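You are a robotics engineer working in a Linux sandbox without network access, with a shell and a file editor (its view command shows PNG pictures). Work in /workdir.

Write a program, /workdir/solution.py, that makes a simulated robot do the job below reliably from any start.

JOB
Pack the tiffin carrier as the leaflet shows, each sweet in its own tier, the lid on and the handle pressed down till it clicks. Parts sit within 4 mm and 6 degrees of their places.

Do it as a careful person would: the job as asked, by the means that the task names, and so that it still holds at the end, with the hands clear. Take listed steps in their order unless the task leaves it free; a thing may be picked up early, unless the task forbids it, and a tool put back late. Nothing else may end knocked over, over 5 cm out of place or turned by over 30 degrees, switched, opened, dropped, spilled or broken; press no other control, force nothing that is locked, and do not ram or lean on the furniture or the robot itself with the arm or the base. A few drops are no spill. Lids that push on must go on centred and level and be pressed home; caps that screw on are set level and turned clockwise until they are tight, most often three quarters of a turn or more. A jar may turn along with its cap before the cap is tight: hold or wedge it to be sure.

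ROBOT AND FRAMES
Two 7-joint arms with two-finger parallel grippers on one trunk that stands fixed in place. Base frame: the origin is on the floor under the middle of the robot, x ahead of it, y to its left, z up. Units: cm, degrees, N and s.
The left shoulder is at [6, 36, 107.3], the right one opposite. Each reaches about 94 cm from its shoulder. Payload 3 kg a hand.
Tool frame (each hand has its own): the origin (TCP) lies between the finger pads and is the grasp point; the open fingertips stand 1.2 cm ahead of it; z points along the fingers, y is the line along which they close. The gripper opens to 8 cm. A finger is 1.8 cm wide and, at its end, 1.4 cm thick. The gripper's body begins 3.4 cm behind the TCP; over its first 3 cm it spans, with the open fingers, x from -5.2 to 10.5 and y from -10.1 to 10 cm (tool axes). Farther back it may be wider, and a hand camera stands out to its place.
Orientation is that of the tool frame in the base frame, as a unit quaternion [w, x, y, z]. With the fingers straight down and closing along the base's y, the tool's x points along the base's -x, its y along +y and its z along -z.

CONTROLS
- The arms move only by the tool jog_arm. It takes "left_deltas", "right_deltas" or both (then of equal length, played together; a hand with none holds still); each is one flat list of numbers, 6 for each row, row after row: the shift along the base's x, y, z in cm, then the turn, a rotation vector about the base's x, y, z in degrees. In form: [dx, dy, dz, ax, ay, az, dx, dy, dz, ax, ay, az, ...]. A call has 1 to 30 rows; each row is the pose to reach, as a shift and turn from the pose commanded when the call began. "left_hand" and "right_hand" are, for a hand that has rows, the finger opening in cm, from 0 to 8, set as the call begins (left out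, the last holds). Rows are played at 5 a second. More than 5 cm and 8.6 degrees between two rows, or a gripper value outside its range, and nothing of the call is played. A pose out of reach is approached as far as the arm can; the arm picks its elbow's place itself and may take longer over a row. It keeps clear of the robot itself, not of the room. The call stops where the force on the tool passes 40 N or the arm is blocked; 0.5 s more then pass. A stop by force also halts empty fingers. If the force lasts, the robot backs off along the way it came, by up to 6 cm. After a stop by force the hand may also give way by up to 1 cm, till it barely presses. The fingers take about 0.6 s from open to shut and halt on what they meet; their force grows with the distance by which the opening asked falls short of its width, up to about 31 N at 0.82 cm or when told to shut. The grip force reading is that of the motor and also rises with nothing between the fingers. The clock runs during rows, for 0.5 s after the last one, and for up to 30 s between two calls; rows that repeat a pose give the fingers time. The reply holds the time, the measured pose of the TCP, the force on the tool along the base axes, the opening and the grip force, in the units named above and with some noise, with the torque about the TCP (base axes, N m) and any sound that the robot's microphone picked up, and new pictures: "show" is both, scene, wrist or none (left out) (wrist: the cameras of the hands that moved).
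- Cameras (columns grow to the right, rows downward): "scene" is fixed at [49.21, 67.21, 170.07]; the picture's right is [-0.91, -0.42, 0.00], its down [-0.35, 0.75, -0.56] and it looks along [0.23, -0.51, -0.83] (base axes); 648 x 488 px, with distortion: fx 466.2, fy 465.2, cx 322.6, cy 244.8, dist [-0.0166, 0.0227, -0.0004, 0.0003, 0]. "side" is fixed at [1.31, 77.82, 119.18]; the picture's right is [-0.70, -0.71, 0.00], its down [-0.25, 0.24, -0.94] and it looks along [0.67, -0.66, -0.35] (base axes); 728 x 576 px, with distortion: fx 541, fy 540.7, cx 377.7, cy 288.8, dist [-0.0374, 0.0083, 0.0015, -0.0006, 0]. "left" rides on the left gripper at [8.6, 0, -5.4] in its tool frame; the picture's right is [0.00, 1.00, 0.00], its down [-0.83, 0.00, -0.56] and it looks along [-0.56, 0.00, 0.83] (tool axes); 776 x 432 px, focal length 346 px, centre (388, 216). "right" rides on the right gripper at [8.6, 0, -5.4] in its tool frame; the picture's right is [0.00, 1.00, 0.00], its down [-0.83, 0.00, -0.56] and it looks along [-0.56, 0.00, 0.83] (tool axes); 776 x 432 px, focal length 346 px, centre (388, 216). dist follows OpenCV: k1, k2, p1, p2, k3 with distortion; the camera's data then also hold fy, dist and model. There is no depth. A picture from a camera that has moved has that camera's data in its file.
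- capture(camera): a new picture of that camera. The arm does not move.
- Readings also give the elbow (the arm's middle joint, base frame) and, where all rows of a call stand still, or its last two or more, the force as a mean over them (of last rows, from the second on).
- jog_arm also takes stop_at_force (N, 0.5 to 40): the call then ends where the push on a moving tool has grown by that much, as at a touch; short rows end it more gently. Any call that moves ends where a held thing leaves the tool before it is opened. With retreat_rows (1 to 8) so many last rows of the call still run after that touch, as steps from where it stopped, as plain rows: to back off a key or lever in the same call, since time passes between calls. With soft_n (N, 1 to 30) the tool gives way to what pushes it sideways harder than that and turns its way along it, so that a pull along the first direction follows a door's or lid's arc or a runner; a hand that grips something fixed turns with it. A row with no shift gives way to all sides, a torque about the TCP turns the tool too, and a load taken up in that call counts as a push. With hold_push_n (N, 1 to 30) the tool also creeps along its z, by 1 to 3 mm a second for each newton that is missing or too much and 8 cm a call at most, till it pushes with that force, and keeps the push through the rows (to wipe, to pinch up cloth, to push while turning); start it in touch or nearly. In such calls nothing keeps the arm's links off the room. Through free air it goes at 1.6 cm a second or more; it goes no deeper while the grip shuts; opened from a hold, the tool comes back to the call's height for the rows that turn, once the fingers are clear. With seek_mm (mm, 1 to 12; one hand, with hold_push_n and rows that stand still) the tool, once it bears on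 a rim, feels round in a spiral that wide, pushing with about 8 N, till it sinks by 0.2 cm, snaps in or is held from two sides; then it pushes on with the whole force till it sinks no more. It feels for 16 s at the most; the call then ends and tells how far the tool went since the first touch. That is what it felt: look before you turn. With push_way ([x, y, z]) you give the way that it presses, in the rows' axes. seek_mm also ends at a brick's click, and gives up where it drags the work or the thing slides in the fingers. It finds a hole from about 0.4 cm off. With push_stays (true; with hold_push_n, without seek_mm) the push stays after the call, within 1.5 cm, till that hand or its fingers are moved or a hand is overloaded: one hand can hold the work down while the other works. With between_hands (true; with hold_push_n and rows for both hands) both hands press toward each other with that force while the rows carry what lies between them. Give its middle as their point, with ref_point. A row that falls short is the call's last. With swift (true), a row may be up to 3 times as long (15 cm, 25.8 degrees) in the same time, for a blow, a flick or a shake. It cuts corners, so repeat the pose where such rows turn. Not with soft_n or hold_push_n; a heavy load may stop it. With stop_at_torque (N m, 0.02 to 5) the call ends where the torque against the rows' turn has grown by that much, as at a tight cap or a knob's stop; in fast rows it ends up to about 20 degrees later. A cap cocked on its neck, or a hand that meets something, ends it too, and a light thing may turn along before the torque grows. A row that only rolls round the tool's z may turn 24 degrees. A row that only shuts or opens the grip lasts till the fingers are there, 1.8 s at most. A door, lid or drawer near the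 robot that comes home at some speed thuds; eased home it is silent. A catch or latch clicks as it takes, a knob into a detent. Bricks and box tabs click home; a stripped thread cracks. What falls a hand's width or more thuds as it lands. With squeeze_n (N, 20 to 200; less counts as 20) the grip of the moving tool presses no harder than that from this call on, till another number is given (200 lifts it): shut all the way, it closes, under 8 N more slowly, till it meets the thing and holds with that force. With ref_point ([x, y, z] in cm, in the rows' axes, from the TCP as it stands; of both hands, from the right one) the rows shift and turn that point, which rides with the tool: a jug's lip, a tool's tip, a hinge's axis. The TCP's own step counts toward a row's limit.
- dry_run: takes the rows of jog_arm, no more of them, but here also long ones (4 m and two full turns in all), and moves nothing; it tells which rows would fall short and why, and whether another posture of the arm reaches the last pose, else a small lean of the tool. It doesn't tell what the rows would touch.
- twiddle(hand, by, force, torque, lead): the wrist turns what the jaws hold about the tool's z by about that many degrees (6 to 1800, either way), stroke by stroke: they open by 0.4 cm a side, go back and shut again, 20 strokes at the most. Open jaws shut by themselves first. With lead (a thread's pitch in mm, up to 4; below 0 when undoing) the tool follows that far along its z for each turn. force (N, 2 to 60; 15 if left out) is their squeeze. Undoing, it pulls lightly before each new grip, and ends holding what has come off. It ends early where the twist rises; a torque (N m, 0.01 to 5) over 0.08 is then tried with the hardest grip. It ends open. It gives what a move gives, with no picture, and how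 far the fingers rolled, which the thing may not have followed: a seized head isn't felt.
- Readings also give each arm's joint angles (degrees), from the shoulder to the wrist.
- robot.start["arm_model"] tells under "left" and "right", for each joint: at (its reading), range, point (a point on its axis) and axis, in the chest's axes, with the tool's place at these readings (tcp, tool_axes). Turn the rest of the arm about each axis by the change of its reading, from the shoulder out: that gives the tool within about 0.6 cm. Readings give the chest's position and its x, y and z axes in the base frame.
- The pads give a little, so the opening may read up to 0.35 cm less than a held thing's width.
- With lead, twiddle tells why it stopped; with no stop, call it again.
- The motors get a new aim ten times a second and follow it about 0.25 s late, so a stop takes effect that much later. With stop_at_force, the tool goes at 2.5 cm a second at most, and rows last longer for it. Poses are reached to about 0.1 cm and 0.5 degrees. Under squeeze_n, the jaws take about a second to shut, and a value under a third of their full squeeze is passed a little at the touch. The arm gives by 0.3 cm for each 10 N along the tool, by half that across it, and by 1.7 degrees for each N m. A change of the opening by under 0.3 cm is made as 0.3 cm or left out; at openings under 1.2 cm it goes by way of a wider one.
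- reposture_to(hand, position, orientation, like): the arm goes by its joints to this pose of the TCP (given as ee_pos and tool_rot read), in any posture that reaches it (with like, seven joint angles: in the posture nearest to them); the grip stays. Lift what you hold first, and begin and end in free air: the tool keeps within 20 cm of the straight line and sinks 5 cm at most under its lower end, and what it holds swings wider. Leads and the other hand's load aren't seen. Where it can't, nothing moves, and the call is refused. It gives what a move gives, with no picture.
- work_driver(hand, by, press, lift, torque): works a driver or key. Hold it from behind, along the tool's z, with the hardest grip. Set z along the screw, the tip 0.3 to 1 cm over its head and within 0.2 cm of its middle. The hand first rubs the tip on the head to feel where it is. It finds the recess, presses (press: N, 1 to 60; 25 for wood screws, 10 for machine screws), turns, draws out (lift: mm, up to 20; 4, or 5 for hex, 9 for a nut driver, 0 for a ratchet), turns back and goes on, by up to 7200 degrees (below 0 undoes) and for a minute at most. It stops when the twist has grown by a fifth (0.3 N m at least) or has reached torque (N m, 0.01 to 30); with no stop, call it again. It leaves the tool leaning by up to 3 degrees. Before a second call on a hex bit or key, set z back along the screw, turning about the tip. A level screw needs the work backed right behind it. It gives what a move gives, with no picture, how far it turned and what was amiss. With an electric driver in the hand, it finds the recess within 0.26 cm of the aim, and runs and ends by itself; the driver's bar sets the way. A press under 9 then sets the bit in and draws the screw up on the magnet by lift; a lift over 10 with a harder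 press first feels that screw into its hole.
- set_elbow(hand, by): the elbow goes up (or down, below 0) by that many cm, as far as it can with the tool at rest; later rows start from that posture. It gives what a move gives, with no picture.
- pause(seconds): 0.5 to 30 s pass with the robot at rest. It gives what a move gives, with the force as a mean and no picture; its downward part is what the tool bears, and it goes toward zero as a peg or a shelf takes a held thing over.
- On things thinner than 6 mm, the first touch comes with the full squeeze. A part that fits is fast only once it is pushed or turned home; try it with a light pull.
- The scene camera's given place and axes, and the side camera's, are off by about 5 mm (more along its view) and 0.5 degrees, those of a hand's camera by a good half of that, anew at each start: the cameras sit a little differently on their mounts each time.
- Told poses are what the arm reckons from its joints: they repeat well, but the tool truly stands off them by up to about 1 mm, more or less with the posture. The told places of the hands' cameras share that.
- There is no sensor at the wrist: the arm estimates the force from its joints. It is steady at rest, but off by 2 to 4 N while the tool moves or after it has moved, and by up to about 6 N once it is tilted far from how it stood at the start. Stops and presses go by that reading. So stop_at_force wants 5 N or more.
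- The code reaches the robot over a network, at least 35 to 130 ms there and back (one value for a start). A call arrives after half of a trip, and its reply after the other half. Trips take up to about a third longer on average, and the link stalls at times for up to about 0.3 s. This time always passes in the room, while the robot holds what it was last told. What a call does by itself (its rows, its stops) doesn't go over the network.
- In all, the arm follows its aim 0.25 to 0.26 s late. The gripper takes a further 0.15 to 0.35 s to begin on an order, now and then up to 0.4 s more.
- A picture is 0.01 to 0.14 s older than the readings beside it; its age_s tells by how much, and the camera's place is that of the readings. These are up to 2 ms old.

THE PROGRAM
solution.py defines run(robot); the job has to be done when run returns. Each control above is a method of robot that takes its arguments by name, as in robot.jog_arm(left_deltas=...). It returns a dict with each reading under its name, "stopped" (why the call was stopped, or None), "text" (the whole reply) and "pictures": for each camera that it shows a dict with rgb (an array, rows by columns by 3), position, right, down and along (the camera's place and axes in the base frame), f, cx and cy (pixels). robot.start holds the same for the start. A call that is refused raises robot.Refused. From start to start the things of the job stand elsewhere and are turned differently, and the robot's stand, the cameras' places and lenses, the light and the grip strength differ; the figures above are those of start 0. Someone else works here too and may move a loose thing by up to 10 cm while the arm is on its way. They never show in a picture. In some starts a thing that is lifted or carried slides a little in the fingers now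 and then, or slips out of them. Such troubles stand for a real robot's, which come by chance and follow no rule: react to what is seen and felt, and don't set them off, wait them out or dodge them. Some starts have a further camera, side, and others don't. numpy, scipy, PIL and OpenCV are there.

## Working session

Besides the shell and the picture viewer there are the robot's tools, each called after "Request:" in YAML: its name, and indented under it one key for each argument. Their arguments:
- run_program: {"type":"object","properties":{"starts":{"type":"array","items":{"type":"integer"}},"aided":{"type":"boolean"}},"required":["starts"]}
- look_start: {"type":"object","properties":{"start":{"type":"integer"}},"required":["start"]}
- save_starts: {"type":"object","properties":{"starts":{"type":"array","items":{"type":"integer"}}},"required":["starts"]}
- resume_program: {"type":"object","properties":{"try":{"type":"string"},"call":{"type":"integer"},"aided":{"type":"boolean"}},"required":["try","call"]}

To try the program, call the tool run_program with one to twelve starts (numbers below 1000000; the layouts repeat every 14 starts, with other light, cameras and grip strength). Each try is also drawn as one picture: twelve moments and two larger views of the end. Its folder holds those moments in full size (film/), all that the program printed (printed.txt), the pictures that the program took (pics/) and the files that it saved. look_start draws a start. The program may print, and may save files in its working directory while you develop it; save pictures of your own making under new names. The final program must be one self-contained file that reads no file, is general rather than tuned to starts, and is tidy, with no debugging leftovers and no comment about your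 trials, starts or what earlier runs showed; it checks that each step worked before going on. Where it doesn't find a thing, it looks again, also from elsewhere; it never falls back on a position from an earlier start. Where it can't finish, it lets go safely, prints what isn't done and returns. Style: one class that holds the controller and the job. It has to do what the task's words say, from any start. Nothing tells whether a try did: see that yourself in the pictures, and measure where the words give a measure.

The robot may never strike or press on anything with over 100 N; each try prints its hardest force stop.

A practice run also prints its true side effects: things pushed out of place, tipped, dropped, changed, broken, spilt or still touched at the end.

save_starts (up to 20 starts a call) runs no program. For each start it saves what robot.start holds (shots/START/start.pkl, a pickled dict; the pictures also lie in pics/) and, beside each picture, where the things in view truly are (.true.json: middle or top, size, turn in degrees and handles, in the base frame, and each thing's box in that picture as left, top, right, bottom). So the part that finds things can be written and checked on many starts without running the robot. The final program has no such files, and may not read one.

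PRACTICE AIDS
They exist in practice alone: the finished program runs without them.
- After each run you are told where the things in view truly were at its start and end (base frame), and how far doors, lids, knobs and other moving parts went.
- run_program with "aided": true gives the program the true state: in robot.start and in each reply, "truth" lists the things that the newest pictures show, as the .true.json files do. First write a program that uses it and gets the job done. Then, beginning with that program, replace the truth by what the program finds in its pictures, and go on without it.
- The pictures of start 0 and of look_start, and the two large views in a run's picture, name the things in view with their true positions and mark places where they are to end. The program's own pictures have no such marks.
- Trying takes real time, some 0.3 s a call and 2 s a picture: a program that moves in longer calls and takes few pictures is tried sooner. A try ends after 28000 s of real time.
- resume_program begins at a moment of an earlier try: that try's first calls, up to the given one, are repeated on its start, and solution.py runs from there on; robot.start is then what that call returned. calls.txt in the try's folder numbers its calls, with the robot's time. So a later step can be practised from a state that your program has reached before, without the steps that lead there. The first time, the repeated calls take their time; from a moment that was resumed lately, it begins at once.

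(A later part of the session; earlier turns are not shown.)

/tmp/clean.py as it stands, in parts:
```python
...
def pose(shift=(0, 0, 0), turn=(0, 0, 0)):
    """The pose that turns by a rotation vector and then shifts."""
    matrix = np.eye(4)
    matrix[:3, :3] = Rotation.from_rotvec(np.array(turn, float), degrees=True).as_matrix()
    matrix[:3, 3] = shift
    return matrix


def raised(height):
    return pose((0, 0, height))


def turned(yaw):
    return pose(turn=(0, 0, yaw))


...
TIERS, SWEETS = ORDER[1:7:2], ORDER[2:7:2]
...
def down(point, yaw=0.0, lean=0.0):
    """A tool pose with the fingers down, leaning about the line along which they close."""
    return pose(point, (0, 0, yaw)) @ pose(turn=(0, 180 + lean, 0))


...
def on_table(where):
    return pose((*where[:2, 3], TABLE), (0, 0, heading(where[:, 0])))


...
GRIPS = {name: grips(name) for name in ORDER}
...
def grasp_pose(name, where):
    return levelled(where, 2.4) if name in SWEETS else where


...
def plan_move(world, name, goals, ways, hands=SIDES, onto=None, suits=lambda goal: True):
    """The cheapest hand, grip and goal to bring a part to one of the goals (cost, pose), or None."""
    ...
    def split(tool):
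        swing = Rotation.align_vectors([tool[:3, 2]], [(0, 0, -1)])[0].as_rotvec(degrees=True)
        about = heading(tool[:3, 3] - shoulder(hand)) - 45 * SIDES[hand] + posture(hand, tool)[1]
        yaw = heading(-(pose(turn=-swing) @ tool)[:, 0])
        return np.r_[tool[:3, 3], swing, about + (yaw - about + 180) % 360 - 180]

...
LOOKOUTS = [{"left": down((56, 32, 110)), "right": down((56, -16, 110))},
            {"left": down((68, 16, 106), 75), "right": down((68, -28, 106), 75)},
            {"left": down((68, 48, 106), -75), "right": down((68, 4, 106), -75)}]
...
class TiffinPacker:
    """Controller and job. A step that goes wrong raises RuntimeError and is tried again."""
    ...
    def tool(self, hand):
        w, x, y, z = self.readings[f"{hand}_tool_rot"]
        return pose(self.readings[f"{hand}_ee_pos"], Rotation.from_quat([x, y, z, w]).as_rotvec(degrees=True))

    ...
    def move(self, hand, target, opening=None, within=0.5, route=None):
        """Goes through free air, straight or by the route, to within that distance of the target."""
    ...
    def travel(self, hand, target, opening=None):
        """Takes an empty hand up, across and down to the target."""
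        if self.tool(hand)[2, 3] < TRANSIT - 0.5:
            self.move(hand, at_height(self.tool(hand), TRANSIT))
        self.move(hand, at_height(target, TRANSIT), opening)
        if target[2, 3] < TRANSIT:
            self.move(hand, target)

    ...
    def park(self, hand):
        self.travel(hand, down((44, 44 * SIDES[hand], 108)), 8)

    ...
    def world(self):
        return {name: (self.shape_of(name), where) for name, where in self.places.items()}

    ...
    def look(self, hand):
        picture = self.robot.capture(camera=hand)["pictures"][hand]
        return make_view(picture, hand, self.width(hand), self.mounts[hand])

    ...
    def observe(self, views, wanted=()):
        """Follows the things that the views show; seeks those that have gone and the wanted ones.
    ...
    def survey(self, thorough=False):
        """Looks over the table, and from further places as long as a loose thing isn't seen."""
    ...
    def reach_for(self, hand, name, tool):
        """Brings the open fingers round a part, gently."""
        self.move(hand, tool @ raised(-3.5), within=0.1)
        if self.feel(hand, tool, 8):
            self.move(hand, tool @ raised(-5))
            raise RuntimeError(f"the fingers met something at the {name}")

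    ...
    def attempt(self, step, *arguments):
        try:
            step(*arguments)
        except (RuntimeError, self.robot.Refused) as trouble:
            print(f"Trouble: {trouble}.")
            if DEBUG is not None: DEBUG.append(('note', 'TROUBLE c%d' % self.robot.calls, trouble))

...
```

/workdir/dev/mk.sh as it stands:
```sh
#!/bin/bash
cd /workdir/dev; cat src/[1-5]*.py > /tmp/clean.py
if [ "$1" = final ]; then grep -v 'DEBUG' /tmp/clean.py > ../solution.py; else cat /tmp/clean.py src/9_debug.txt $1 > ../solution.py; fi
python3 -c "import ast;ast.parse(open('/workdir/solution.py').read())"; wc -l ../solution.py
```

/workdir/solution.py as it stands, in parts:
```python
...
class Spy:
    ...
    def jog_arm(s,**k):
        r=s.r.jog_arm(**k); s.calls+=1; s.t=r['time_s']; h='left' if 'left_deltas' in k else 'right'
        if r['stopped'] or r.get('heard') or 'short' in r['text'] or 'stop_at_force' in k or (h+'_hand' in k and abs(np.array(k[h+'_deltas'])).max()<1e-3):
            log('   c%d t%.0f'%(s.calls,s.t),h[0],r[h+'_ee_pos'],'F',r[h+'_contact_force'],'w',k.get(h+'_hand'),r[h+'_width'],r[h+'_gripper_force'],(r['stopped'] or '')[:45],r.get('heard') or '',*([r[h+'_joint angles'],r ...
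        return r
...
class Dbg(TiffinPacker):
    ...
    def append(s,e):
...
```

```bash
cd /workdir/dev
cat > x_post.txt <<'EOF'


def run(robot):
    j=TiffinPacker(robot)
    def pr(t): print(t,j.readings['left_ee_pos'],j.readings['left_joint angles'],j.readings['left_elbow'],j.readings['right_joint angles'])
    pr('now')
    j.travel('left',LOOKOUTS[0]['left'],8); pr('lookout')
    j.park('left'); pr('park')
    r=j.readings
    j.readings=robot.reposture_to(hand='left',position=r['left_ee_pos'],orientation=r['left_tool_rot'],like=[0,-15,0,135,0,55,0]); pr('reposture'); print(j.readings['text'][:400], j.readings['time_s']-r['time_s'])
    for p in [(56,32,110),(72,71,98),(56,32,110),(65,-10,98),(72,71,98),(56,32,110),(70,56,98),(72,71,98),(44,44,108)]:
        j.attempt(j.travel,'left',down(p)); pr('go')
EOF
./mk.sh x_post.txt; grep -n "PICK" ../runs/021_start35/log.txt | cut -c1-120 | head -9
```

```text
1394 ../solution.py
2:PICK c18 frame left cost 1.7 lean 0 yaw -90 slant 0 from [83.31 18.8  72.  ] to [72. 71. 72.]
12:PICK c38 green tier left cost 1.1 lean 0 yaw 0 slant 0 from [85.16 37.15 72.  ] to [72.03 70.87 72.32]
30:PICK c73 palm cake left cost 1.2 lean 0 yaw 322.5 slant 0 from [63.05  5.26 71.95] to [72.07 70.89 72.92]
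49:PICK c111 yellow tier left cost 0.4 lean 0 yaw 180 slant 0 from [66.09 29.16 72.13] to [72.13 70.92 77.12]
67:PICK c146 cotton cake left cost 1.2 lean 0 yaw 262.5 slant 0 from [71.44 13.04 72.06] to [72.18 70.9  77.72]
86:PICK c180 blue tier left cost 4.8 lean -10 yaw 180 slant 20 from [86.86 -2.45 72.  ] to [72.16 70.83 81.92]
103:PICK c209 coconut custard left cost 1.2 lean 0 yaw 337.5 slant 0 from [65.13 -9.94 72.76] to [72.12 70.9  82.52]
122:PICK c247 lid left cost 0.1 lean 0 yaw 52.5 slant 0 from [69.97 55.89 72.02] to [72.12 70.92 86.55]
138:PICK c275 lid left cost 0.0 lean 0 yaw 52.5 slant 0 from [74.12 42.73 71.99] to [72.11 70.83 86.55]
```

Request:
resume_program:
  try: "021_start35"
  call: 247
  aided: true

```text
start 35: the program ran to its end; ended at 377 s after 15 calls; force stops 0; side effects: none; picture: runs/022_start35/film.png
truly, at the start (base frame, cm): tiffin frame middle [83.4, 18.8, 80.7], turned -110.0 degrees; green tiffin tier middle [85.2, 37.1, 74.6], turned 20.0 degrees; palm cake middle [63.1, 5.2, 73.6], turned -22.0 degrees; yellow tiffin tier middle [66.2, 29.1, 74.6], turned -68.0 degrees; cotton cake middle [71.6, 13.2, 73.6], turned 92.0 degrees; blue tiffin tier middle [87.0, -2.4, 74.6], turned -89.0 degrees; coconut custard middle [65.2, -10.0, 74.4], turned -42.0 degrees; tiffin lid middle [70.0, 55.9, 73.8], turned 119.0 degrees; tiffin handle middle [90.1, -20.8, 73.3], turned 1.0 degrees; sweets board middle [68.7, -12.4, 72.4], turned -79.0 degrees
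truly, at the end (base frame, cm): tiffin frame middle [72.1, 71.0, 80.7], turned -90.0 degrees; green tiffin tier middle [72.1, 71.0, 74.9], turned 90.0 degrees; palm cake middle [72.2, 71.0, 74.5], turned 67.0 degrees; yellow tiffin tier middle [72.2, 71.0, 79.7], turned -90.0 degrees; cotton cake middle [72.1, 71.0, 79.3], turned 138.0 degrees; blue tiffin tier middle [72.2, 70.9, 84.5], turned -90.0 degrees; coconut custard middle [72.2, 70.8, 84.1], turned -70.0 degrees; tiffin lid middle [70.0, 55.9, 73.8], turned 119.0 degrees; tiffin handle middle [90.1, -20.8, 73.3], turned 1.0 degrees; sweets board middle [68.7, -12.4, 72.4], turned -79.0 degrees
now [72.2, 70.99, 99.98] [-56.8, 51.5, 48.5, 66.1, -36.5, 77.1, -64.5] [26.61, 56.21, 122.7] [21.1, -3.0, 0.5, 117.8, 0.1, 65.1, 21.8]
lookout [55.91, 32.01, 110.04] [-67.0, -23.9, 64.7, 123.7, 23.0, 68.8, -12.9] [9.11, 24.31, 137.63] [21.1, -3.0, 0.5, 117.8, 0.1, 65.2, 21.8]
park [44.09, 43.98, 107.96] [-58.8, -38.7, 41.7, 144.6, 26.7, 68.5, -34.3] [2.91, 20.3, 135.81] [21.1, -3.0, 0.5, 117.7, 0.1, 65.3, 21.8]
reposture [44.11, 44.03, 107.96] [-7.8, -28.6, -3.8, 145.9, -1.9, 62.4, -10.2] [-1.9, 35.51, 139.0] [21.1, -3.0, 0.5, 117.8, 0.1, 65.2, 21.8]
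time_s: 349.4
left_ee_pos: [44.11, 44.03, 107.96]
left_tool_rot: [0.002, 0.0, 1.0, -0.001]
left_contact_force: [-1.5, -1.4, -0.1]
left_moment: [0.16, -0.23, -0.01]
left_width: 8.0
left_gripper_force: 0.0
left_joint angles: [-7.8, -28.6, -3.8, 145.9, -1.9, 62.4, -10.2]
left_elbow: [-1.9, 35.51, 139.0]
right_ee_pos: [55.95, -16.14, 109.99]
right_tool_rot: [0.0, 0.001, 1.0, 0.0]
right_contact_force:  2.1999999999999886
go [55.91, 32.12, 110.07] [-1.6, -9.3, 5.8, 124.7, 0.9, 64.6, 3.9] [8.98, 35.21, 139.81] [21.1, -3.0, 0.5, 117.8, 0.1, 65.3, 21.8]
go [72.09, 70.8, 97.94] [-23.1, 42.0, -6.9, 70.2, 5.0, 68.1, -30.4] [30.6, 47.61, 125.3] [21.1, -3.0, 0.5, 117.8, 0.1, 65.2, 21.8]
go [55.95, 31.98, 110.08] [-0.6, -9.1, 4.9, 124.5, 0.9, 64.7, 3.7] [9.1, 35.3, 139.8] [21.1, -3.0, 0.5, 117.8, 0.1, 65.2, 21.8]
Trouble: the left arm does not get to its pose.
go [64.1, -5.71, 99.14] [-11.1, 77.4, 92.7, 76.5, -78.5, 95.6, 66.5] [37.79, 33.82, 114.59] [21.1, -3.0, 0.6, 117.7, 0.1, 65.3, 21.8]
go [71.99, 71.02, 97.98] [-67.5, 82.0, 95.4, 65.3, -84.7, 98.2, -1.5] [25.49, 61.7, 112.5] [21.1, -3.0, 0.6, 117.7, 0.1, 65.3, 21.8]
go [56.0, 32.02, 109.95] [-74.1, 74.9, 114.1, 118.7, -64.9, 102.7, 50.8] [21.39, 62.4, 118.81] [21.1, -3.0, 0.6, 117.7, 0.1, 65.3, 21.8]
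go [69.98, 55.95, 98.09] [-72.6, 81.8, 97.2, 90.1, -81.4, 97.2, 18.6] [23.1, 63.3, 112.81] [21.1, -3.0, 0.6, 117.7, 0.0, 65.3, 21.8]
go [72.02, 71.01, 97.96] [-67.5, 81.3, 94.4, 65.4, -84.0, 97.7, -1.8] [25.5, 61.59, 112.68] [21.1, -3.0, 0.6, 117.7, 0.0, 65.3, 21.8]
go [43.93, 44.04, 108.01] [-104.8, 83.4, 121.7, 139.8, -61.5, 104.3, 40.8] [4.89, 67.7, 115.19] [21.1, -2.9, 0.6, 117.7, 0.1, 65.3, 21.8]
```

```bash
cd /workdir/runs && for d in 020_start*; do grep -E " w (5.2|4.85|4.5) " $d/log.txt | sed -E 's/.* w ([0-9.]+) ([0-9.]+) ([0-9.]+) ?(stopped in row ([0-9]))?.*/\2\/\3 \5/' | tr -d ' ' | paste -d' ' - - - | cut -d' ' -f2,3 | paste -sd'|' | sed "s/^/${d#020_start}: /"; done; grep -B8 -A6 "TROUBLE c231" 020_start32/log.txt | cut -c1-170; grep -B8 -A3 "TROUBLE c165" 020_start38/log.txt | cut -c1-170; grep -B14 -A12 "c173 " 020_start36/log.txt | cut -c1-170
```

```text
28: 4.81/1.1 4.47/1.93|4.86/0.1 4.5/1.65|4.81/1.15 4.5/2.64
29: 4.83/0.9 4.37/2.52|4.86/0.1 4.48/1.55|4.83/0.85 3.84/12.62|4.67/1.6 4.45/3.1
30: 4.83/0.9 4.41/3.93|4.67/1.9 4.46/3.13|4.67/1.4 4.46/3.13|4.85/0.1 4.5/2.25
31: 4.81/1.24 4.48/2.83|4.88/0.7 4.48/3.13|4.81/0.7 4.51/3.03|4.81/0.7 4.48/3.34
32: 4.82/1.2 3.91/15.72|4.97/0.0 4.52/3.2|4.82/1.6 3.83/13.23|4.89/0.1 4.52/1.2
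33: 4.85/2.0 4.52/2.8|4.87/0.6 4.53/2.6|4.82/0.9 4.47/1.93|4.81/0.5 4.47/2.83|4.83/0.9 4.48/2.83
34: 
35: 4.72/1.7 4.48/2.44|4.72/1.3 4.48/2.54|4.88/1.6 4.4/4.32
36: 4.83/0.85 3.88/14.93|4.69/1.2 4.48/3.53|4.97/0.0 4.09/23.12|4.83/1.45 4.34/5.3|4.83/1.4 4.34/3.7
37: 4.95/0.0 3.86/12.53|4.88/0.1 5.5/0.04|4.84/2.0 4.25/3.72
38: 4.82/0.44 3.92/13.93|4.72/1.9 4.5/3.15|4.82/0.95 3.96/14.23|4.82/1.3 4.57/2.93|4.86/0.7 4.39/3.93|4.86/0.0 5.47/0.15|4.86/0.0 4.46/1.75
39: 4.72/1.4 4.52/3.24|4.85/1.05 4.55/2.9|4.88/0.2 4.49/2.44
   c222 t358 r [74.98, -22.52, 74.51] F [-1.5, 1.3, -1.4] w None 6.6 0.0  
   c223 t360 r [74.97, -22.5, 74.52] F [-1.5, 1.4, -1.1] w 5.2 5.2 0.3  
   c224 t362 r [74.99, -22.54, 74.53] F [-1.6, 0.8, -0.3] w 4.85 4.82 1.6  
   c225 t363 r [75.02, -22.53, 74.59] F [-1.0, 0.0, 0.8] w 4.5 3.83 13.2 stopped in row 3 (right hand): the held thing 
  load c228 coconut custard sup 0.76/0.76 n51 d [-0.   0.   0.1] [-0.1  0.2  0. ] err[ 0.03  0.03 -0.07] yaw0.0 tilt0.1/0
   c229 t370 r [63.31, -15.11, 76.9] F [-1.8, 1.5, -0.4] w None 4.49 0.1 stopped in row 8 (right hand): the held thing 
  load c230 coconut custard sup 0.20/0.20 n41 d [-0.01  0.   -0.91] [-0.  0. -0.] err[-2.08  3.49  3.21] yaw0.0 tilt0.1/0
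   c231 t371 r [63.32, -15.09, 76.91] F [-1.4, 1.8, -0.3] w 5.3 5.29 0.1  
TROUBLE c231 the coconut custard slipped out of the fingers
PICK c236 coconut custard right cost 1.2 lean 0 yaw 127.5 slant 0 from [ 65.48 -18.62  71.86] to [62.03 15.98 82.52]
  obs c240 coconut custard err[-0.13  0.03 -0.16] yaw0.0 tilt0.6/0  
  obs c242 coconut custard err[-0.18  0.06 -0.19] yaw0.0 tilt1.0/0  
   c244 t394 r [65.24, -18.63, 74.26] F [-1.3, 1.4, 0.8] w None 6.59 0.2  
   c245 t396 r [65.24, -18.63, 74.26] F [-0.9, 0.8, 0.0] w 5.2 5.19 0.1  
   c246 t398 r [65.23, -18.63, 74.26] F [-1.2, 0.7, 0.2] w 4.85 4.89 0.1  
  obs c153 cotton cake err[0.09 0.19 0.17] yaw0.0 tilt5.9/0  
  obs c155 cotton cake err[0.13 0.22 0.13] yaw0.0 tilt6.0/0  
   c158 t244 l [80.63, 19.13, 74.64] F [1.3, -0.1, 1.3] w None 6.59 0.1  
   c159 t246 l [80.63, 19.12, 74.65] F [0.6, -0.3, 1.5] w 5.2 5.18 0.1  
   c160 t248 l [80.63, 19.12, 74.65] F [0.6, -0.2, 1.6] w 4.85 4.82 0.9 stopped in row 5 (left hand): the held thing  
   c161 t249 l [80.64, 19.13, 74.66] F [0.7, -0.1, 1.6] w 4.5 3.96 14.2 stopped in row 3 (left hand): the held thing  
  load c164 cotton cake sup 0.17/0.17 n24 d [-0.01  0.   -1.12] [ 0.   0.2 -0. ] err[0.06 0.12 3.8 ] yaw0.0 tilt6.0/0
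   c165 t253 l [80.68, 19.11, 77.17] F [-0.5, 0.4, 0.3] w 5.3 5.26 0.1  
TROUBLE c165 the cotton cake slipped out of the fingers
PICK c170 cotton cake left cost 1.3 lean 0 yaw 292.5 slant 0 from [80.62 19.03 72.19] to [74.11  3.34 77.72]
  obs c174 cotton cake err[0.09 0.28 0.26] yaw0.0 tilt0.5/0  
  obs c176 cotton cake err[0.05 0.43 0.24] yaw0.0 tilt0.9/0  
  conveyed c152-153 5s
  load c155 cotton cake sup 0.61/0.61 n31 d [-0.02 -0.   -0.  ] [-0.   0.4 -0. ] err[-0.15  0.23 -0.2 ] yaw0.0 tilt6.7/15
  obs c155 frame err[-0.09  0.09  0.05] yaw0.1 tilt0.0/0  MISS ['blue tier']
  load c159 cotton cake sup 0.68/0.68 n31 d [-0.01 -0.    0.09] [ 0.   0.4 -0. ] err[-0.12  0.11 -0.2 ] yaw0.0 tilt6.2/15
  obs c159 frame err[-0.09  0.08  0.05] yaw0.1 tilt0.0/0  
   c161 t268 l [74.76, 23.19, 80.58] F [0.0, 1.5, -0.6] w None 4.48 3.5  
  lowered [-0.03 -0.02  0.05]
   c162 t269 l [74.8, 23.23, 80.59] F [0.4, 1.5, -0.6] w 5.3 5.28 0.0  
   c164 t272 l [74.81, 23.23, 99.97] F [0.3, 0.0, -1.2] w 8.0 7.98 0.1  
  obs c165 cotton cake err[-0.    0.05  0.13] yaw0.0 tilt0.2/0  
  SEAT c165 cotton cake [ 0.33 -0.16  0.  ] 0.0 err[0.02 0.03 0.07] yaw0.0 tilt0.0/0 true [ 0.2 -0.1  5.7]
   c170 t280 l [75.09, 23.05, 80.88] F [-1.8, 2.1, -0.1] w None 5.77 0.1  
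   c171 t282 l [75.08, 23.06, 80.89] F [-1.4, 2.1, -0.4] w 5.2 5.18 0.1  
   c172 t285 l [75.13, 23.09, 80.91] F [-1.4, 1.7, -1.2] w 4.85 4.97 0.0  
   c173 t286 l [75.13, 23.08, 80.93] F [-1.3, 1.6, -1.0] w 4.5 4.09 23.1 stopped in row 2 (left hand): the held thing  
   c178 t292 l [74.79, 23.16, 80.9] F [-2.2, 0.6, -0.6] w 5.3 5.32 0.1  
   c180 t295 l [74.75, 23.23, 100.02] F [0.1, 1.5, -2.4] w 8.0 8.01 0.0  
  obs c181 cotton cake err[ 0.06 -0.02  0.08] yaw0.0 tilt0.2/0  
  SEAT c181 cotton cake [ 0.05  0.   -0.  ] 0.0 err[ 0.05 -0.02  0.07] yaw0.0 tilt0.0/0 true [-0.1  0.1  5.7]
PICK c185 blue tier left cost 1.5 lean 0 yaw 180 slant 10 from [81.41 -1.62 71.98] to [74.75 23.18 81.92]
  obs c189 blue tier err[-0.02 -0.08  0.  ] yaw-0.4 tilt0.2/0  
  obs c191 blue tier err[-0.01 -0.08  0.02] yaw-0.2 tilt0.3/0  
   c193 t317 l [76.13, -1.64, 76.08] F [0.5, 2.0, -1.0] w None 3.57 0.0  
   c194 t318 l [76.12, -1.65, 76.0] F [0.7, 2.1, -1.6] w 0.0 0.38 41.2  
  load c196 blue tier sup 0.92/0.83 n62 d [ 0.01 -0.01  0.05] [0.8 0.1 0.7] err[ 0.   -0.11  0.03] yaw0.5 tilt8.7/9
   c197 t322 l [77.58, 5.45, 87.85] F [-0.2, 1.3, -1.1] w None 0.0 31.5 stopped in row 7 (left hand): the held thing  
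TROUBLE c197 the blue tier slipped out of the fingers
```

```bash
cd /workdir/runs && grep -B28 -A14 "TROUBLE c381" 020_start36/log.txt | cut -c1-170; grep -h -E "SEAT c[0-9]+ (palm|cotton|coco)" 020_start*/log.txt | sed -E 's/SEAT c[0-9]+ //; s/yaw.*true/true/' | cut -c1-120
```

```text
  lowered [-0.03 -0.11 -0.1 ]
   c329 t520 l [74.71, 23.05, 90.22] F [0.2, 0.4, -1.5] w 4.0 3.95 0.1  
   c331 t522 l [74.69, 23.11, 100.0] F [0.9, 1.9, -2.4] w 8.0 7.98 0.0  
  obs c332 lid err[-0.07  0.02  0.01] yaw0.0 tilt0.3/0  
  SEAT c332 lid [-0.06 -0.13 -0.04] 0.3 err[-0.07  0.02  0.01] yaw0.0 tilt0.3/0 true [-0.1  -0.1  14.55]
PICK c336 handle right cost 3.6 lean 10 yaw -90 slant 0 from [ 88.31 -23.69  73.76] to [ 73. -12.  80.]
  obs c341 handle err[-0.16 -0.03  0.  ] yaw-0.6 tilt97.5/98  
  obs c343 handle err[-0.15 -0.05 -0.  ] yaw-0.6 tilt98.1/98  
   c346 t546 r [84.43, -29.31, 74.29] F [-0.8, -0.8, 0.7] w None 3.95 0.1  
   c347 t547 r [84.42, -29.31, 74.28] F [-0.7, -0.7, 0.8] w 0.0 1.29 40.9  
  load c349 handle sup 0.69/0.47 n36 d [ 0.08 -0.01 -0.13] [0.3 1.1 0.4] err[0.11 0.02 0.12] yaw-0.3 tilt99.4/98
  conveyed c349-350 5s
  load c351 handle sup 0.83/0.75 n36 d [-0.02  0.13 -0.01] [-0.6 -0.5 -0.4] err[-0.07 -0.01  0.05] yaw-0.3 tilt40.1/39
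  load c355 handle sup 0.92/0.97 n36 d [ 0.05  0.03 -0.02] [ 0.2  0.2 -0.1] err[-0.1  -0.06  0.09] yaw-0.2 tilt40.4/39
   c357 t566 l [72.77, -7.72, 85.09] F [0.3, 2.2, -1.0] w None 4.48 0.1  
   c358 t568 l [72.77, -7.74, 85.06] F [1.0, 2.5, -0.4] w 0.0 1.68 41.0  
   c359 t570 r [66.38, -11.67, 81.17] F [-0.2, 0.5, -0.9] w 4.0 3.99 0.1  
  conveyed c362-364 7s
  load c366 handle sup 0.75/0.65 n56 d [ 0.07  0.   -0.17] [ 2.5  0.1 -0.4] err[ 0.05 -0.06  0.1 ] yaw0.8 tilt2.4/4
  obs c366 frame err[-0.17 -0.04  0.05] yaw-0.3 tilt0.0/0  
  load c372 handle sup 0.87/0.51 n53 d [ 0.09 -0.    0.  ] [0.9 0.1 0.3] err[-0.03 -0.04  0.15] yaw0.3 tilt0.9/1
  obs c372 frame err[-0.16  0.05  0.05] yaw-0.3 tilt0.0/0  
   c377 t597 l [74.85, 22.96, 94.36] F [1.4, 1.7, -2.5] w None 1.68 40.7 stopped in row 6 (left hand): the force on th 
  lowered [ 0.1  -0.03  0.13]
   c378 t598 l [74.75, 22.91, 94.35] F [0.5, 2.2, -2.6] w 4.0 3.99 0.1  
   c380 t601 l [74.74, 22.95, 100.01] F [1.0, 0.3, -0.3] w 8.0 7.98 0.0  
  obs c381 handle err[-0.08 -0.06  0.07] yaw-0.5 tilt0.6/0  
  SEAT c381 handle [0.05 0.04 0.12] 5.0 err[-0.08 -0.06  0.07] yaw-0.5 tilt0.6/0 true [ 0.   0.  15.9]
TROUBLE c381 the handle doesn't sit right
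   c388 t614 l [74.7, 23.14, 99.98] F [0.0, 2.2, -1.6] w 8.0 7.98 0.1  
  obs c389 handle err[-0.07 -0.02 -0.02] yaw-0.3 tilt0.8/0  
  SEAT c389 handle [-0.    0.02  0.03] 0.8 err[-0.07 -0.02 -0.02] yaw-0.3 tilt0.8/0 true [ 0.   0.  15.9]
   c391 t620 l [74.91, 22.94, 96.58] F [-0.9, 1.1, -0.8] w None 0.0 28.3 stopped in row 9 (left hand): the force on th 
   c392 t622 l [74.94, 23.05, 96.54] F [-0.1, 1.9, -0.1] w None 0.0 28.2 stopped in row 6 (left hand): the force on th 
   c393 t624 l [74.97, 23.04, 96.45] F [0.0, 1.4, 0.4] w None 0.0 27.7 stopped in row 8 (left hand): the force on th snap
   c395 t627 l [74.91, 23.05, 99.91] F [0.4, 0.9, -2.0] w 8.0 7.94 0.0  
  obs c396 handle err[-0.   -0.01  0.29] yaw-0.3 tilt0.3/0  
  SEAT c396 handle [ 0.13 -0.01  0.24] 1.9 err[-0.   -0.01  0.29] yaw-0.3 tilt0.3/0 true [ 0.   0.  15.8]
  palm cake [-0.15 -0.   -0.  ] 0.0 err[-0.19 -0.03 -0.03] true [-0.1 -0.1  1. ]
  cotton cake [-0.07  0.07  0.  ] 0.0 err[-0.17 -0.18  0.07] true [-0.1  0.2  5.7]
  coconut custard [-0.18  0.05  0.01] 0.0 err[-0.14  0.03  0.08] true [-0.3 -0.1 10.5]
  palm cake [-0.4   0.32 -0.  ] 0.0 err[-0.23 -0.   -0.03] true [-0.4  0.2  1. ]
  palm cake [-0.03 -0.12 -0.  ] 0.0 err[-0.24 -0.05 -0.03] true [-0.1 -0.2  1. ]
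  cotton cake [ 0.08 -0.01 -0.  ] 0.0 err[ 0.02 -0.07  0.07] true [0.  0.  5.7]
  coconut custard [ 0.07 -0.02 -0.  ] 0.0 err[-0.08 -0.    0.07] true [ 0.1  0.  10.5]
  palm cake [-0.    0.11 -0.  ] 0.0 err[ 0.15 -0.01  0.07] true [0.  0.2 0.9]
  cotton cake [0.12 0.09 0.  ] 0.0 err[ 0.19 -0.    0.07] true [0.  0.1 5.7]
  coconut custard [ 0.04  0.05 -0.01] 0.0 err[ 0.17 -0.    0.06] true [ 0.   0.1 10.5]
  palm cake [ 0.08  0.02 -0.  ] 0.0 err[-0.14 -0.09 -0.03] true [0.1 0.1 1. ]
  cotton cake [ 0.14 -0.07  0.  ] 0.0 err[ 0.17 -0.06  0.07] true [ 0.  -0.1  5.7]
  coconut custard [-0.03 -0.03  0.  ] 0.0 err[ 0.02 -0.16  0.07] true [ 0.   0.  10.5]
  palm cake [-0.08 -0.06 -0.01] 0.0 err[-0.09 -0.05 -0.04] true [-0.1 -0.1  1. ]
  cotton cake [-0.12 -0.08 -0.  ] 0.0 err[-0.08 -0.03  0.07] true [-0.1  0.   5.7]
  coconut custard [-0.16 -0.11 -0.01] 0.0 err[-0.04  0.06  0.06] true [-0.2 -0.2 10.5]
  palm cake [ 0.04 -0.1  -0.  ] 0.0 err[ 0.05 -0.09 -0.03] true [ 0.1 -0.1  1. ]
  cotton cake [-0.1  -0.21 -0.  ] 0.0 err[-0.15 -0.06  0.07] true [ 0.  -0.2  5.7]
  cotton cake [-0.1  -0.02  0.  ] 0.0 err[-0.11 -0.04  0.07] true [0.  0.  5.7]
  coconut custard [-0.09 -0.07  0.01] 0.0 err[-0.03 -0.09  0.08] true [-0.1  0.  10.5]
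  palm cake [ 0.08 -0.02 -0.  ] 0.0 err[-0.05  0.05 -0.03] true [0.1 0.  1. ]
  cotton cake [0.04 0.04 0.  ] 0.0 err[-0.03 -0.06  0.07] true [0.1 0.  5.7]
  coconut custard [ 0.03  0.01 -0.  ] 0.0 err[-0.05  0.01  0.07] true [ 0.   0.  10.5]
  palm cake [-0.09  0.07 -0.01] 0.0 err[-0.12 -0.04 -0.04] true [-0.1  0.1  1. ]
  cotton cake [ 0.33 -0.16  0.  ] 0.0 err[0.02 0.03 0.07] true [ 0.2 -0.1  5.7]
  cotton cake [ 0.05  0.   -0.  ] 0.0 err[ 0.05 -0.02  0.07] true [-0.1  0.1  5.7]
  coconut custard [0.06 0.04 0.  ] 0.0 err[-0.05 -0.    0.07] true [ 0.   0.1 10.5]
  palm cake [ 0.08  0.   -0.01] 0.0 err[ 0.02 -0.04 -0.04] true [0.1 0.  1. ]
  cotton cake [-0.07 -0.13 -0.  ] 0.0 err[-0.18 -0.02  0.07] true [ 0.1 -0.1  5.7]
  coconut custard [ 0.   -0.02  0.  ] 0.0 err[-0.04 -0.04  0.07] true [ 0.   0.  10.5]
  palm cake [-0.24 -0.06 -0.  ] 0.0 err[-0.06 -0.03  0.07] true [-0.3 -0.1  0.9]
  palm cake [-0.02 -0.08 -0.01] 0.0 err[0.11 0.12 0.06] true [-0.1 -0.2  0.9]
  cotton cake [-0.09 -0.29  0.  ] 0.0 err[0.15 0.13 0.07] true [-0.2 -0.5  5.7]
  cotton cake [ 0.1   0.04 -0.  ] 0.0 err[0.25 0.09 0.07] true [-0.1 -0.1  5.7]
  coconut custard [-0.1   0.19  0.01] 0.0 err[ 0.01 -0.07  0.08] true [-0.1  0.1 10.5]
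  coconut custard [-0.03  0.06 -0.  ] 0.0 err[ 0.08 -0.05  0.07] true [ 0.   0.  10.5]
  palm cake [ 0.1   0.09 -0.  ] 0.0 err[ 0.07 -0.03 -0.03] true [0.1 0.1 1. ]
  cotton cake [ 0.02 -0.09 -0.  ] 0.0 err[-0.02 -0.13  0.07] true [0.1 0.  5.7]
  coconut custard [-0.02 -0.04 -0.  ] 0.0 err[ 0.02 -0.07  0.07] true [ 0.1 -0.1 10.5]
```

```bash
cd /workdir/runs && cat 019_start*/printed.txt | cut -c1-700 | grep -v "^time_s" ; cat 018_start*/printed.txt | cut -c1-600 | head -14
```

```text
M palm cake right ((5.3, 4.95, 4.6), {}, 1)
4.99/0.1 4.64/0.8 > 4.64/1.3 | 4.91/0.1 5.54/3.0* > 4.64/1.8 | 4.91/0.2 5.62/0.6* > 4.64/1.1 | 4.95/0.2 4.60/2.3 > 4.60/2.7 | 4.91/0.6 4.60/2.8* > 4.60/2.3 | 4.76/1.1 4.60/1.6 > 4.60/1.9 | 4.91/0.5 4.60/1.6* > 4.60/1.7 | 4.99/0.1 4.60/1.2 > 4.60/1.7 | 4.91/0.1 4.37/2.5* > 4.60/0.1 | 4.99/0.0 4.64/1.3 > 4.64/1.3 | 4.95/0.0 4.49/2.7* > 4.49/2.2 | 4.99/0.1 4.60/1.5 > 4.60/1.2 | 4.91/0.5 4.56/1.4* > 4.56/2.3 | 4.99/0.1 4.64/1.8 > 4.64/1.9 | 4.95/0.1 4.60/2.9 > 4.60/2.3 | 4.91/0.9 4.60/2.6 > 4.60/2.2
N cotton cake right ((5.0, 4.5), {'stop_at_force': 20}, 3)
4.99/0.1 4.56/2.2 > 4.56/3.0 | 5.03/0.0 4.49/1.2* > 4.49/1.9 | 4.99/0.3 4.56/2.3 > 4.56/1.8 | 4.95/0.7 4.52/2.0 > 4.52/2.1 | 5.03/0.1 3.94/14.3* > 4.52/1.8 | 5.03/0.0 3.94/13.1* > 4.52/2.5 | 5.03/0.1 3.86/12.3* > 4.06/17.4 | 4.95/0.1 4.52/2.0 > 4.52/1.9 | 5.03/0.1 4.52/3.1 > 4.52/2.3 | 5.03/0.0 3.94/13.8* > 4.52/2.1 | 5.03/0.1 4.56/2.6* > 4.56/1.9 | 4.95/0.0 4.52/2.2 > 4.52/2.3 | 5.03/0.1 5.50/0.1* > 4.52/1.6 | 5.03/0.0 4.52/2.6* > 4.52/1.4 | 5.03/0.0 4.52/2.1* > 4.52/2.0 | 5.03/0.0 4.33/4.8* > 4.33/4.2
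O coconut custard right ((5.2, 4.85, 4.5), {}, 5)
4.88/0.9* 4.52/2.3 > 4.52/2.7 | 4.88/0.9 4.56/2.7 > 4.56/2.4 | 4.88/0.8 4.52/1.3 > 4.52/2.2 | 4.84/1.2 4.52/2.6 > 4.52/2.2 | 4.88/1.4 4.52/3.1 > 4.52/2.6 | 4.88/0.8 4.52/3.0 > 4.52/2.9 | 4.88/1.0 4.56/2.9 > 4.56/2.9 | 4.88/1.0 4.56/2.5 > 4.56/2.9 | 4.88/0.9 4.56/1.6 > 4.56/1.8 | 4.84/0.4 4.52/1.6* > 4.52/1.9 | 4.84/0.4 4.52/2.9* > 4.52/2.6 | 4.84/1.6* 4.52/2.6 > 4.52/2.8 | 4.88/1.2* 4.56/2.7 > 4.52/2.5 | 4.88/0.8 4.56/2.6 > 4.56/3.0 | 4.88/1.2 4.56/2.6 > 4.56/2.1 | 4.88/0.1 4.56/3.0 > 4.52/3.1
J palm cake right ((5.2, 4.8, 4.63), {}, 1)
4.84/1.7 4.56/1.4* > 4.56/1.3 | 4.77/0.8 4.53/1.8 > 4.53/2.1 | 4.62/1.8 4.59/1.3 > 4.59/1.2 | 4.65/1.5* 4.65/1.4 > 4.65/1.3 | 4.68/1.4 4.68/1.0 > 4.68/1.2 | 4.80/0.9* 4.53/1.8 > 4.53/2.3 | 4.68/1.8* 4.65/1.0 > 4.65/1.6 | 4.80/1.6 4.56/2.7 > 4.59/3.6 | 4.80/1.1 4.56/1.9 > 4.56/1.8 | 4.77/1.2* 4.40/3.1 > 4.56/2.3 | 4.80/0.9 4.53/1.4 > 4.53/1.2 | 4.84/0.6 4.56/0.8* > 4.56/1.3 | 4.80/1.2 4.53/1.8 > 4.53/1.6 | 4.80/0.0 4.56/2.4 > 4.56/2.3 | 4.77/0.0 4.77/0.1 > 4.77/0.0 | 4.80/0.8 4.53/1.3 > 4.50/1.8
L cotton cake right ((5.2, 4.85, 4.5), {'squeeze_n': 20}, 1)
4.84/0.8 4.19/4.9* > 3.78/9.8 | 4.87/0.0 4.50/0.8 > 4.50/2.0 | 4.80/0.0 4.34/1.2 > 4.34/0.9 | 4.84/0.0 4.46/0.9* > 4.46/1.0 | 4.87/0.1 4.50/0.9* > 4.50/0.8 | 4.80/0.0 4.43/1.3* > 4.43/1.5 | 4.84/0.0 4.40/1.9* > 4.40/1.2 | 4.84/0.1 3.78/11.8* > 4.53/1.2 | 4.84/0.2 4.37/1.1* > 4.37/1.4 | 4.87/0.2 4.50/0.8* > 4.50/1.4 | 4.80/0.2 4.43/1.4* > 4.43/1.9 | 4.87/0.1 4.50/0.9* > 4.50/1.4 | 4.80/0.0 4.46/1.0* > 4.46/1.8 | 4.87/0.0 4.50/1.5* > 4.50/1.5 | 4.84/0.0 4.40/1.8* > 4.40/1.9 | 4.84/0.7 4.46/1.4* > 4.46/2.1
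K coconut custard right None
4.99/0.1 > 4.99/0.0 | 4.80/0.0 > 4.80/0.1 | 4.80/0.0 > 4.80/0.0
G palm cake left ((5.1, 4.5), {'squeeze_n': 20}, 1)
5.08/0.1 4.58/3.7 > 4.58/2.9 | 5.10/0.1 4.60/2.7 > 4.58/2.5 | 5.08/0.1 4.56/2.3 > 4.56/2.2 | 5.08/0.1 4.54/2.5 > 4.54/2.2 | 5.06/0.1 4.56/3.3 > 4.54/2.5 | 5.06/0.1 4.56/3.3 > 4.56/2.6 | 5.06/0.0 4.58/3.0 > 4.56/3.4 | 5.08/0.0 4.58/2.6 > 4.58/3.1 | 5.10/0.2 4.58/2.8 > 4.58/2.3 | 5.06/0.1 4.54/2.6 > 4.54/2.2 | 5.14/0.1 4.51/3.9 > 4.49/3.5 | 5.08/0.0 4.58/2.4 > 4.58/2.8 | 5.08/0.0 4.58/2.8 > 4.58/3.6 | 5.06/0.0 4.56/2.6 > 4.56/3.0 | 5.06/0.0 4.54/2.3 > 4.54/2.7 | 5.04/0.0 4.51/2.1 > 4.51/2.0
H cotton cake left ((4.5,), {'squeeze_n': 20}, 1)
4.41/3.9* > 4.41/4.2 | 4.43/3.1* > 4.41/3.0 | 4.43/3.1* > 4.43/3.4 | 4.49/0.0* > 4.56/2.1 | 4.41/4.6* > 4.41/4.4 | 3.97/14.3* > 4.56/2.2 | 3.97/14.7* > 4.54/2.9 | 4.41/3.7* > 4.41/3.9 | 4.43/3.0* > 4.43/2.7 | 4.47/2.7* > 4.47/2.2 | 4.58/2.1 > 4.56/2.3 | 4.41/4.1* > 4.41/4.1 | 3.97/14.8* > 4.49/3.8 | 4.41/3.9* > 4.41/3.7 | 3.93/13.5* > 4.35/27.2 | 4.51/3.4* > 4.47/2.3
I coconut custard left ((4.5,), {}, 1)
4.58/2.6 > 4.56/2.0 | 4.56/2.9 > 4.54/2.3 | 4.43/13.7 > 4.51/1.6 | 3.97/1.6* > 4.58/4.1 | 4.51/1.9 > 4.51/2.1 | 4.45/1.9* > 4.43/1.3 | 3.86/11.8* > 4.49/0.6 | 4.56/1.4 > 4.58/2.4 | 4.54/1.5 > 4.51/1.4 | 3.82/10.8* > 4.49/1.9 | 4.51/0.9 > 4.51/1.1 | 4.45/1.5* > 4.45/1.4 | 4.51/2.2 > 4.51/2.3 | 4.41/2.3* > 4.41/2.5 | 4.45/3.6 > 4.43/2.1 | 4.43/2.1* > 4.43/2.2
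D palm cake (4.35,) 0.02
4.19/5.4* | 4.53/2.6 4.46/0.0 4.28/3.6
4.22/4.1* | 4.19/4.1 4.19/3.8 4.19/3.5
4.37/3.0 | 4.37/3.6 4.37/3.0 4.37/2.4
3.69/12.0* | 4.28/5.8 4.37/1.2 4.37/1.6
4.25/1.4* | 4.25/1.5 4.25/1.4 4.25/1.7
4.22/2.1* | 4.22/1.8 4.22/1.8 4.22/1.9
4.34/1.5* | 4.34/1.2 4.34/1.4 4.34/1.5
4.37/0.9 | 4.37/1.9 4.37/1.6 4.37/1.2
4.19/2.5* | 4.19/2.5 4.19/2.6 4.22/2.8
4.37/2.6* | 4.37/2.0 4.37/2.7 4.34/1.5
4.28/2.6* | 4.28/2.3 4.28/2.9 4.28/2.6
4.37/0.3* | 4.28/5.7 4.37/1.2 4.34/1.3
E cotton cake (5.05, 4.7, 4.35) 0
```

```bash
cd /workdir/dev && cat > x_grip2.txt <<'EOF'


def run(robot):
    global DEBUG
    DEBUG=job=Dbg(Spy(robot))
    job.survey()
    PROCS={'P':((5.2,4.85,4.5),0.06,{}),'Q':((5.1,4.5),0.06,{}),'G':((5.1,4.5),0,dict(squeeze_n=20)),'J':((5.1,4.8,4.62),0.06,{})}
    for name in SWEETS:
        W=job.world(); plan=plan_move(W,name,[(0,on_table(W[name][1])@turned(y)) for y in range(0,360,15)],[g for g in GRIPS[name] if not g.lean])
        if not plan: continue
        h=plan.hand; job.park('left' if h=='right' else 'right')
        g=lambda: grasp_pose(name,job.places[name])@plan.grip.pose
        for k in range(2): job.travel(h,g()@raised(-6),6.6); job.observe([job.look(h)])
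        T=g(); job.reach_for(h,name,T)
        out={k:[] for k in PROCS}
        f=lambda r:'%.2f/%.1f%s'%(r[h+'_width'],r[h+'_gripper_force'],'*' if r.get('stopped') else '')
        for k in range(24):
            key=list(PROCS)[k%4]; steps,shift,opt=PROCS[key]
            job.move(h,T@pose((0,0.15*(-1)**(k//4),0),(0,0,2*k)),within=0.2); row=[]
            for i,w in enumerate(steps):
                r=robot.jog_arm(**{h+'_deltas':[0,0,shift*(-1)**i,0,0,0],h+'_hand':w},**opt); row=[f(r)]
                for n in range(3 if w==steps[-1] else 1): row.append(f(robot.pause(seconds=0.5)))
            job.readings=robot.jog_arm(**{h+'_deltas':[0]*6,h+'_hand':6.6},squeeze_n=200)
            ws=[float(x.split('/')[0]) for x in row]
            out[key].append(' '.join(row) if min(ws)<4.3 or max(ws[1:])>4.75 else row[-1]+('*' if '*' in ''.join(row) else ''))
        for key in out: print(name[:4],key,' | '.join(out[key]))
        job.move(h,job.tool(h)@raised(-6))
EOF
./mk.sh x_grip2.txt
```

```text
1409 ../solution.py
```

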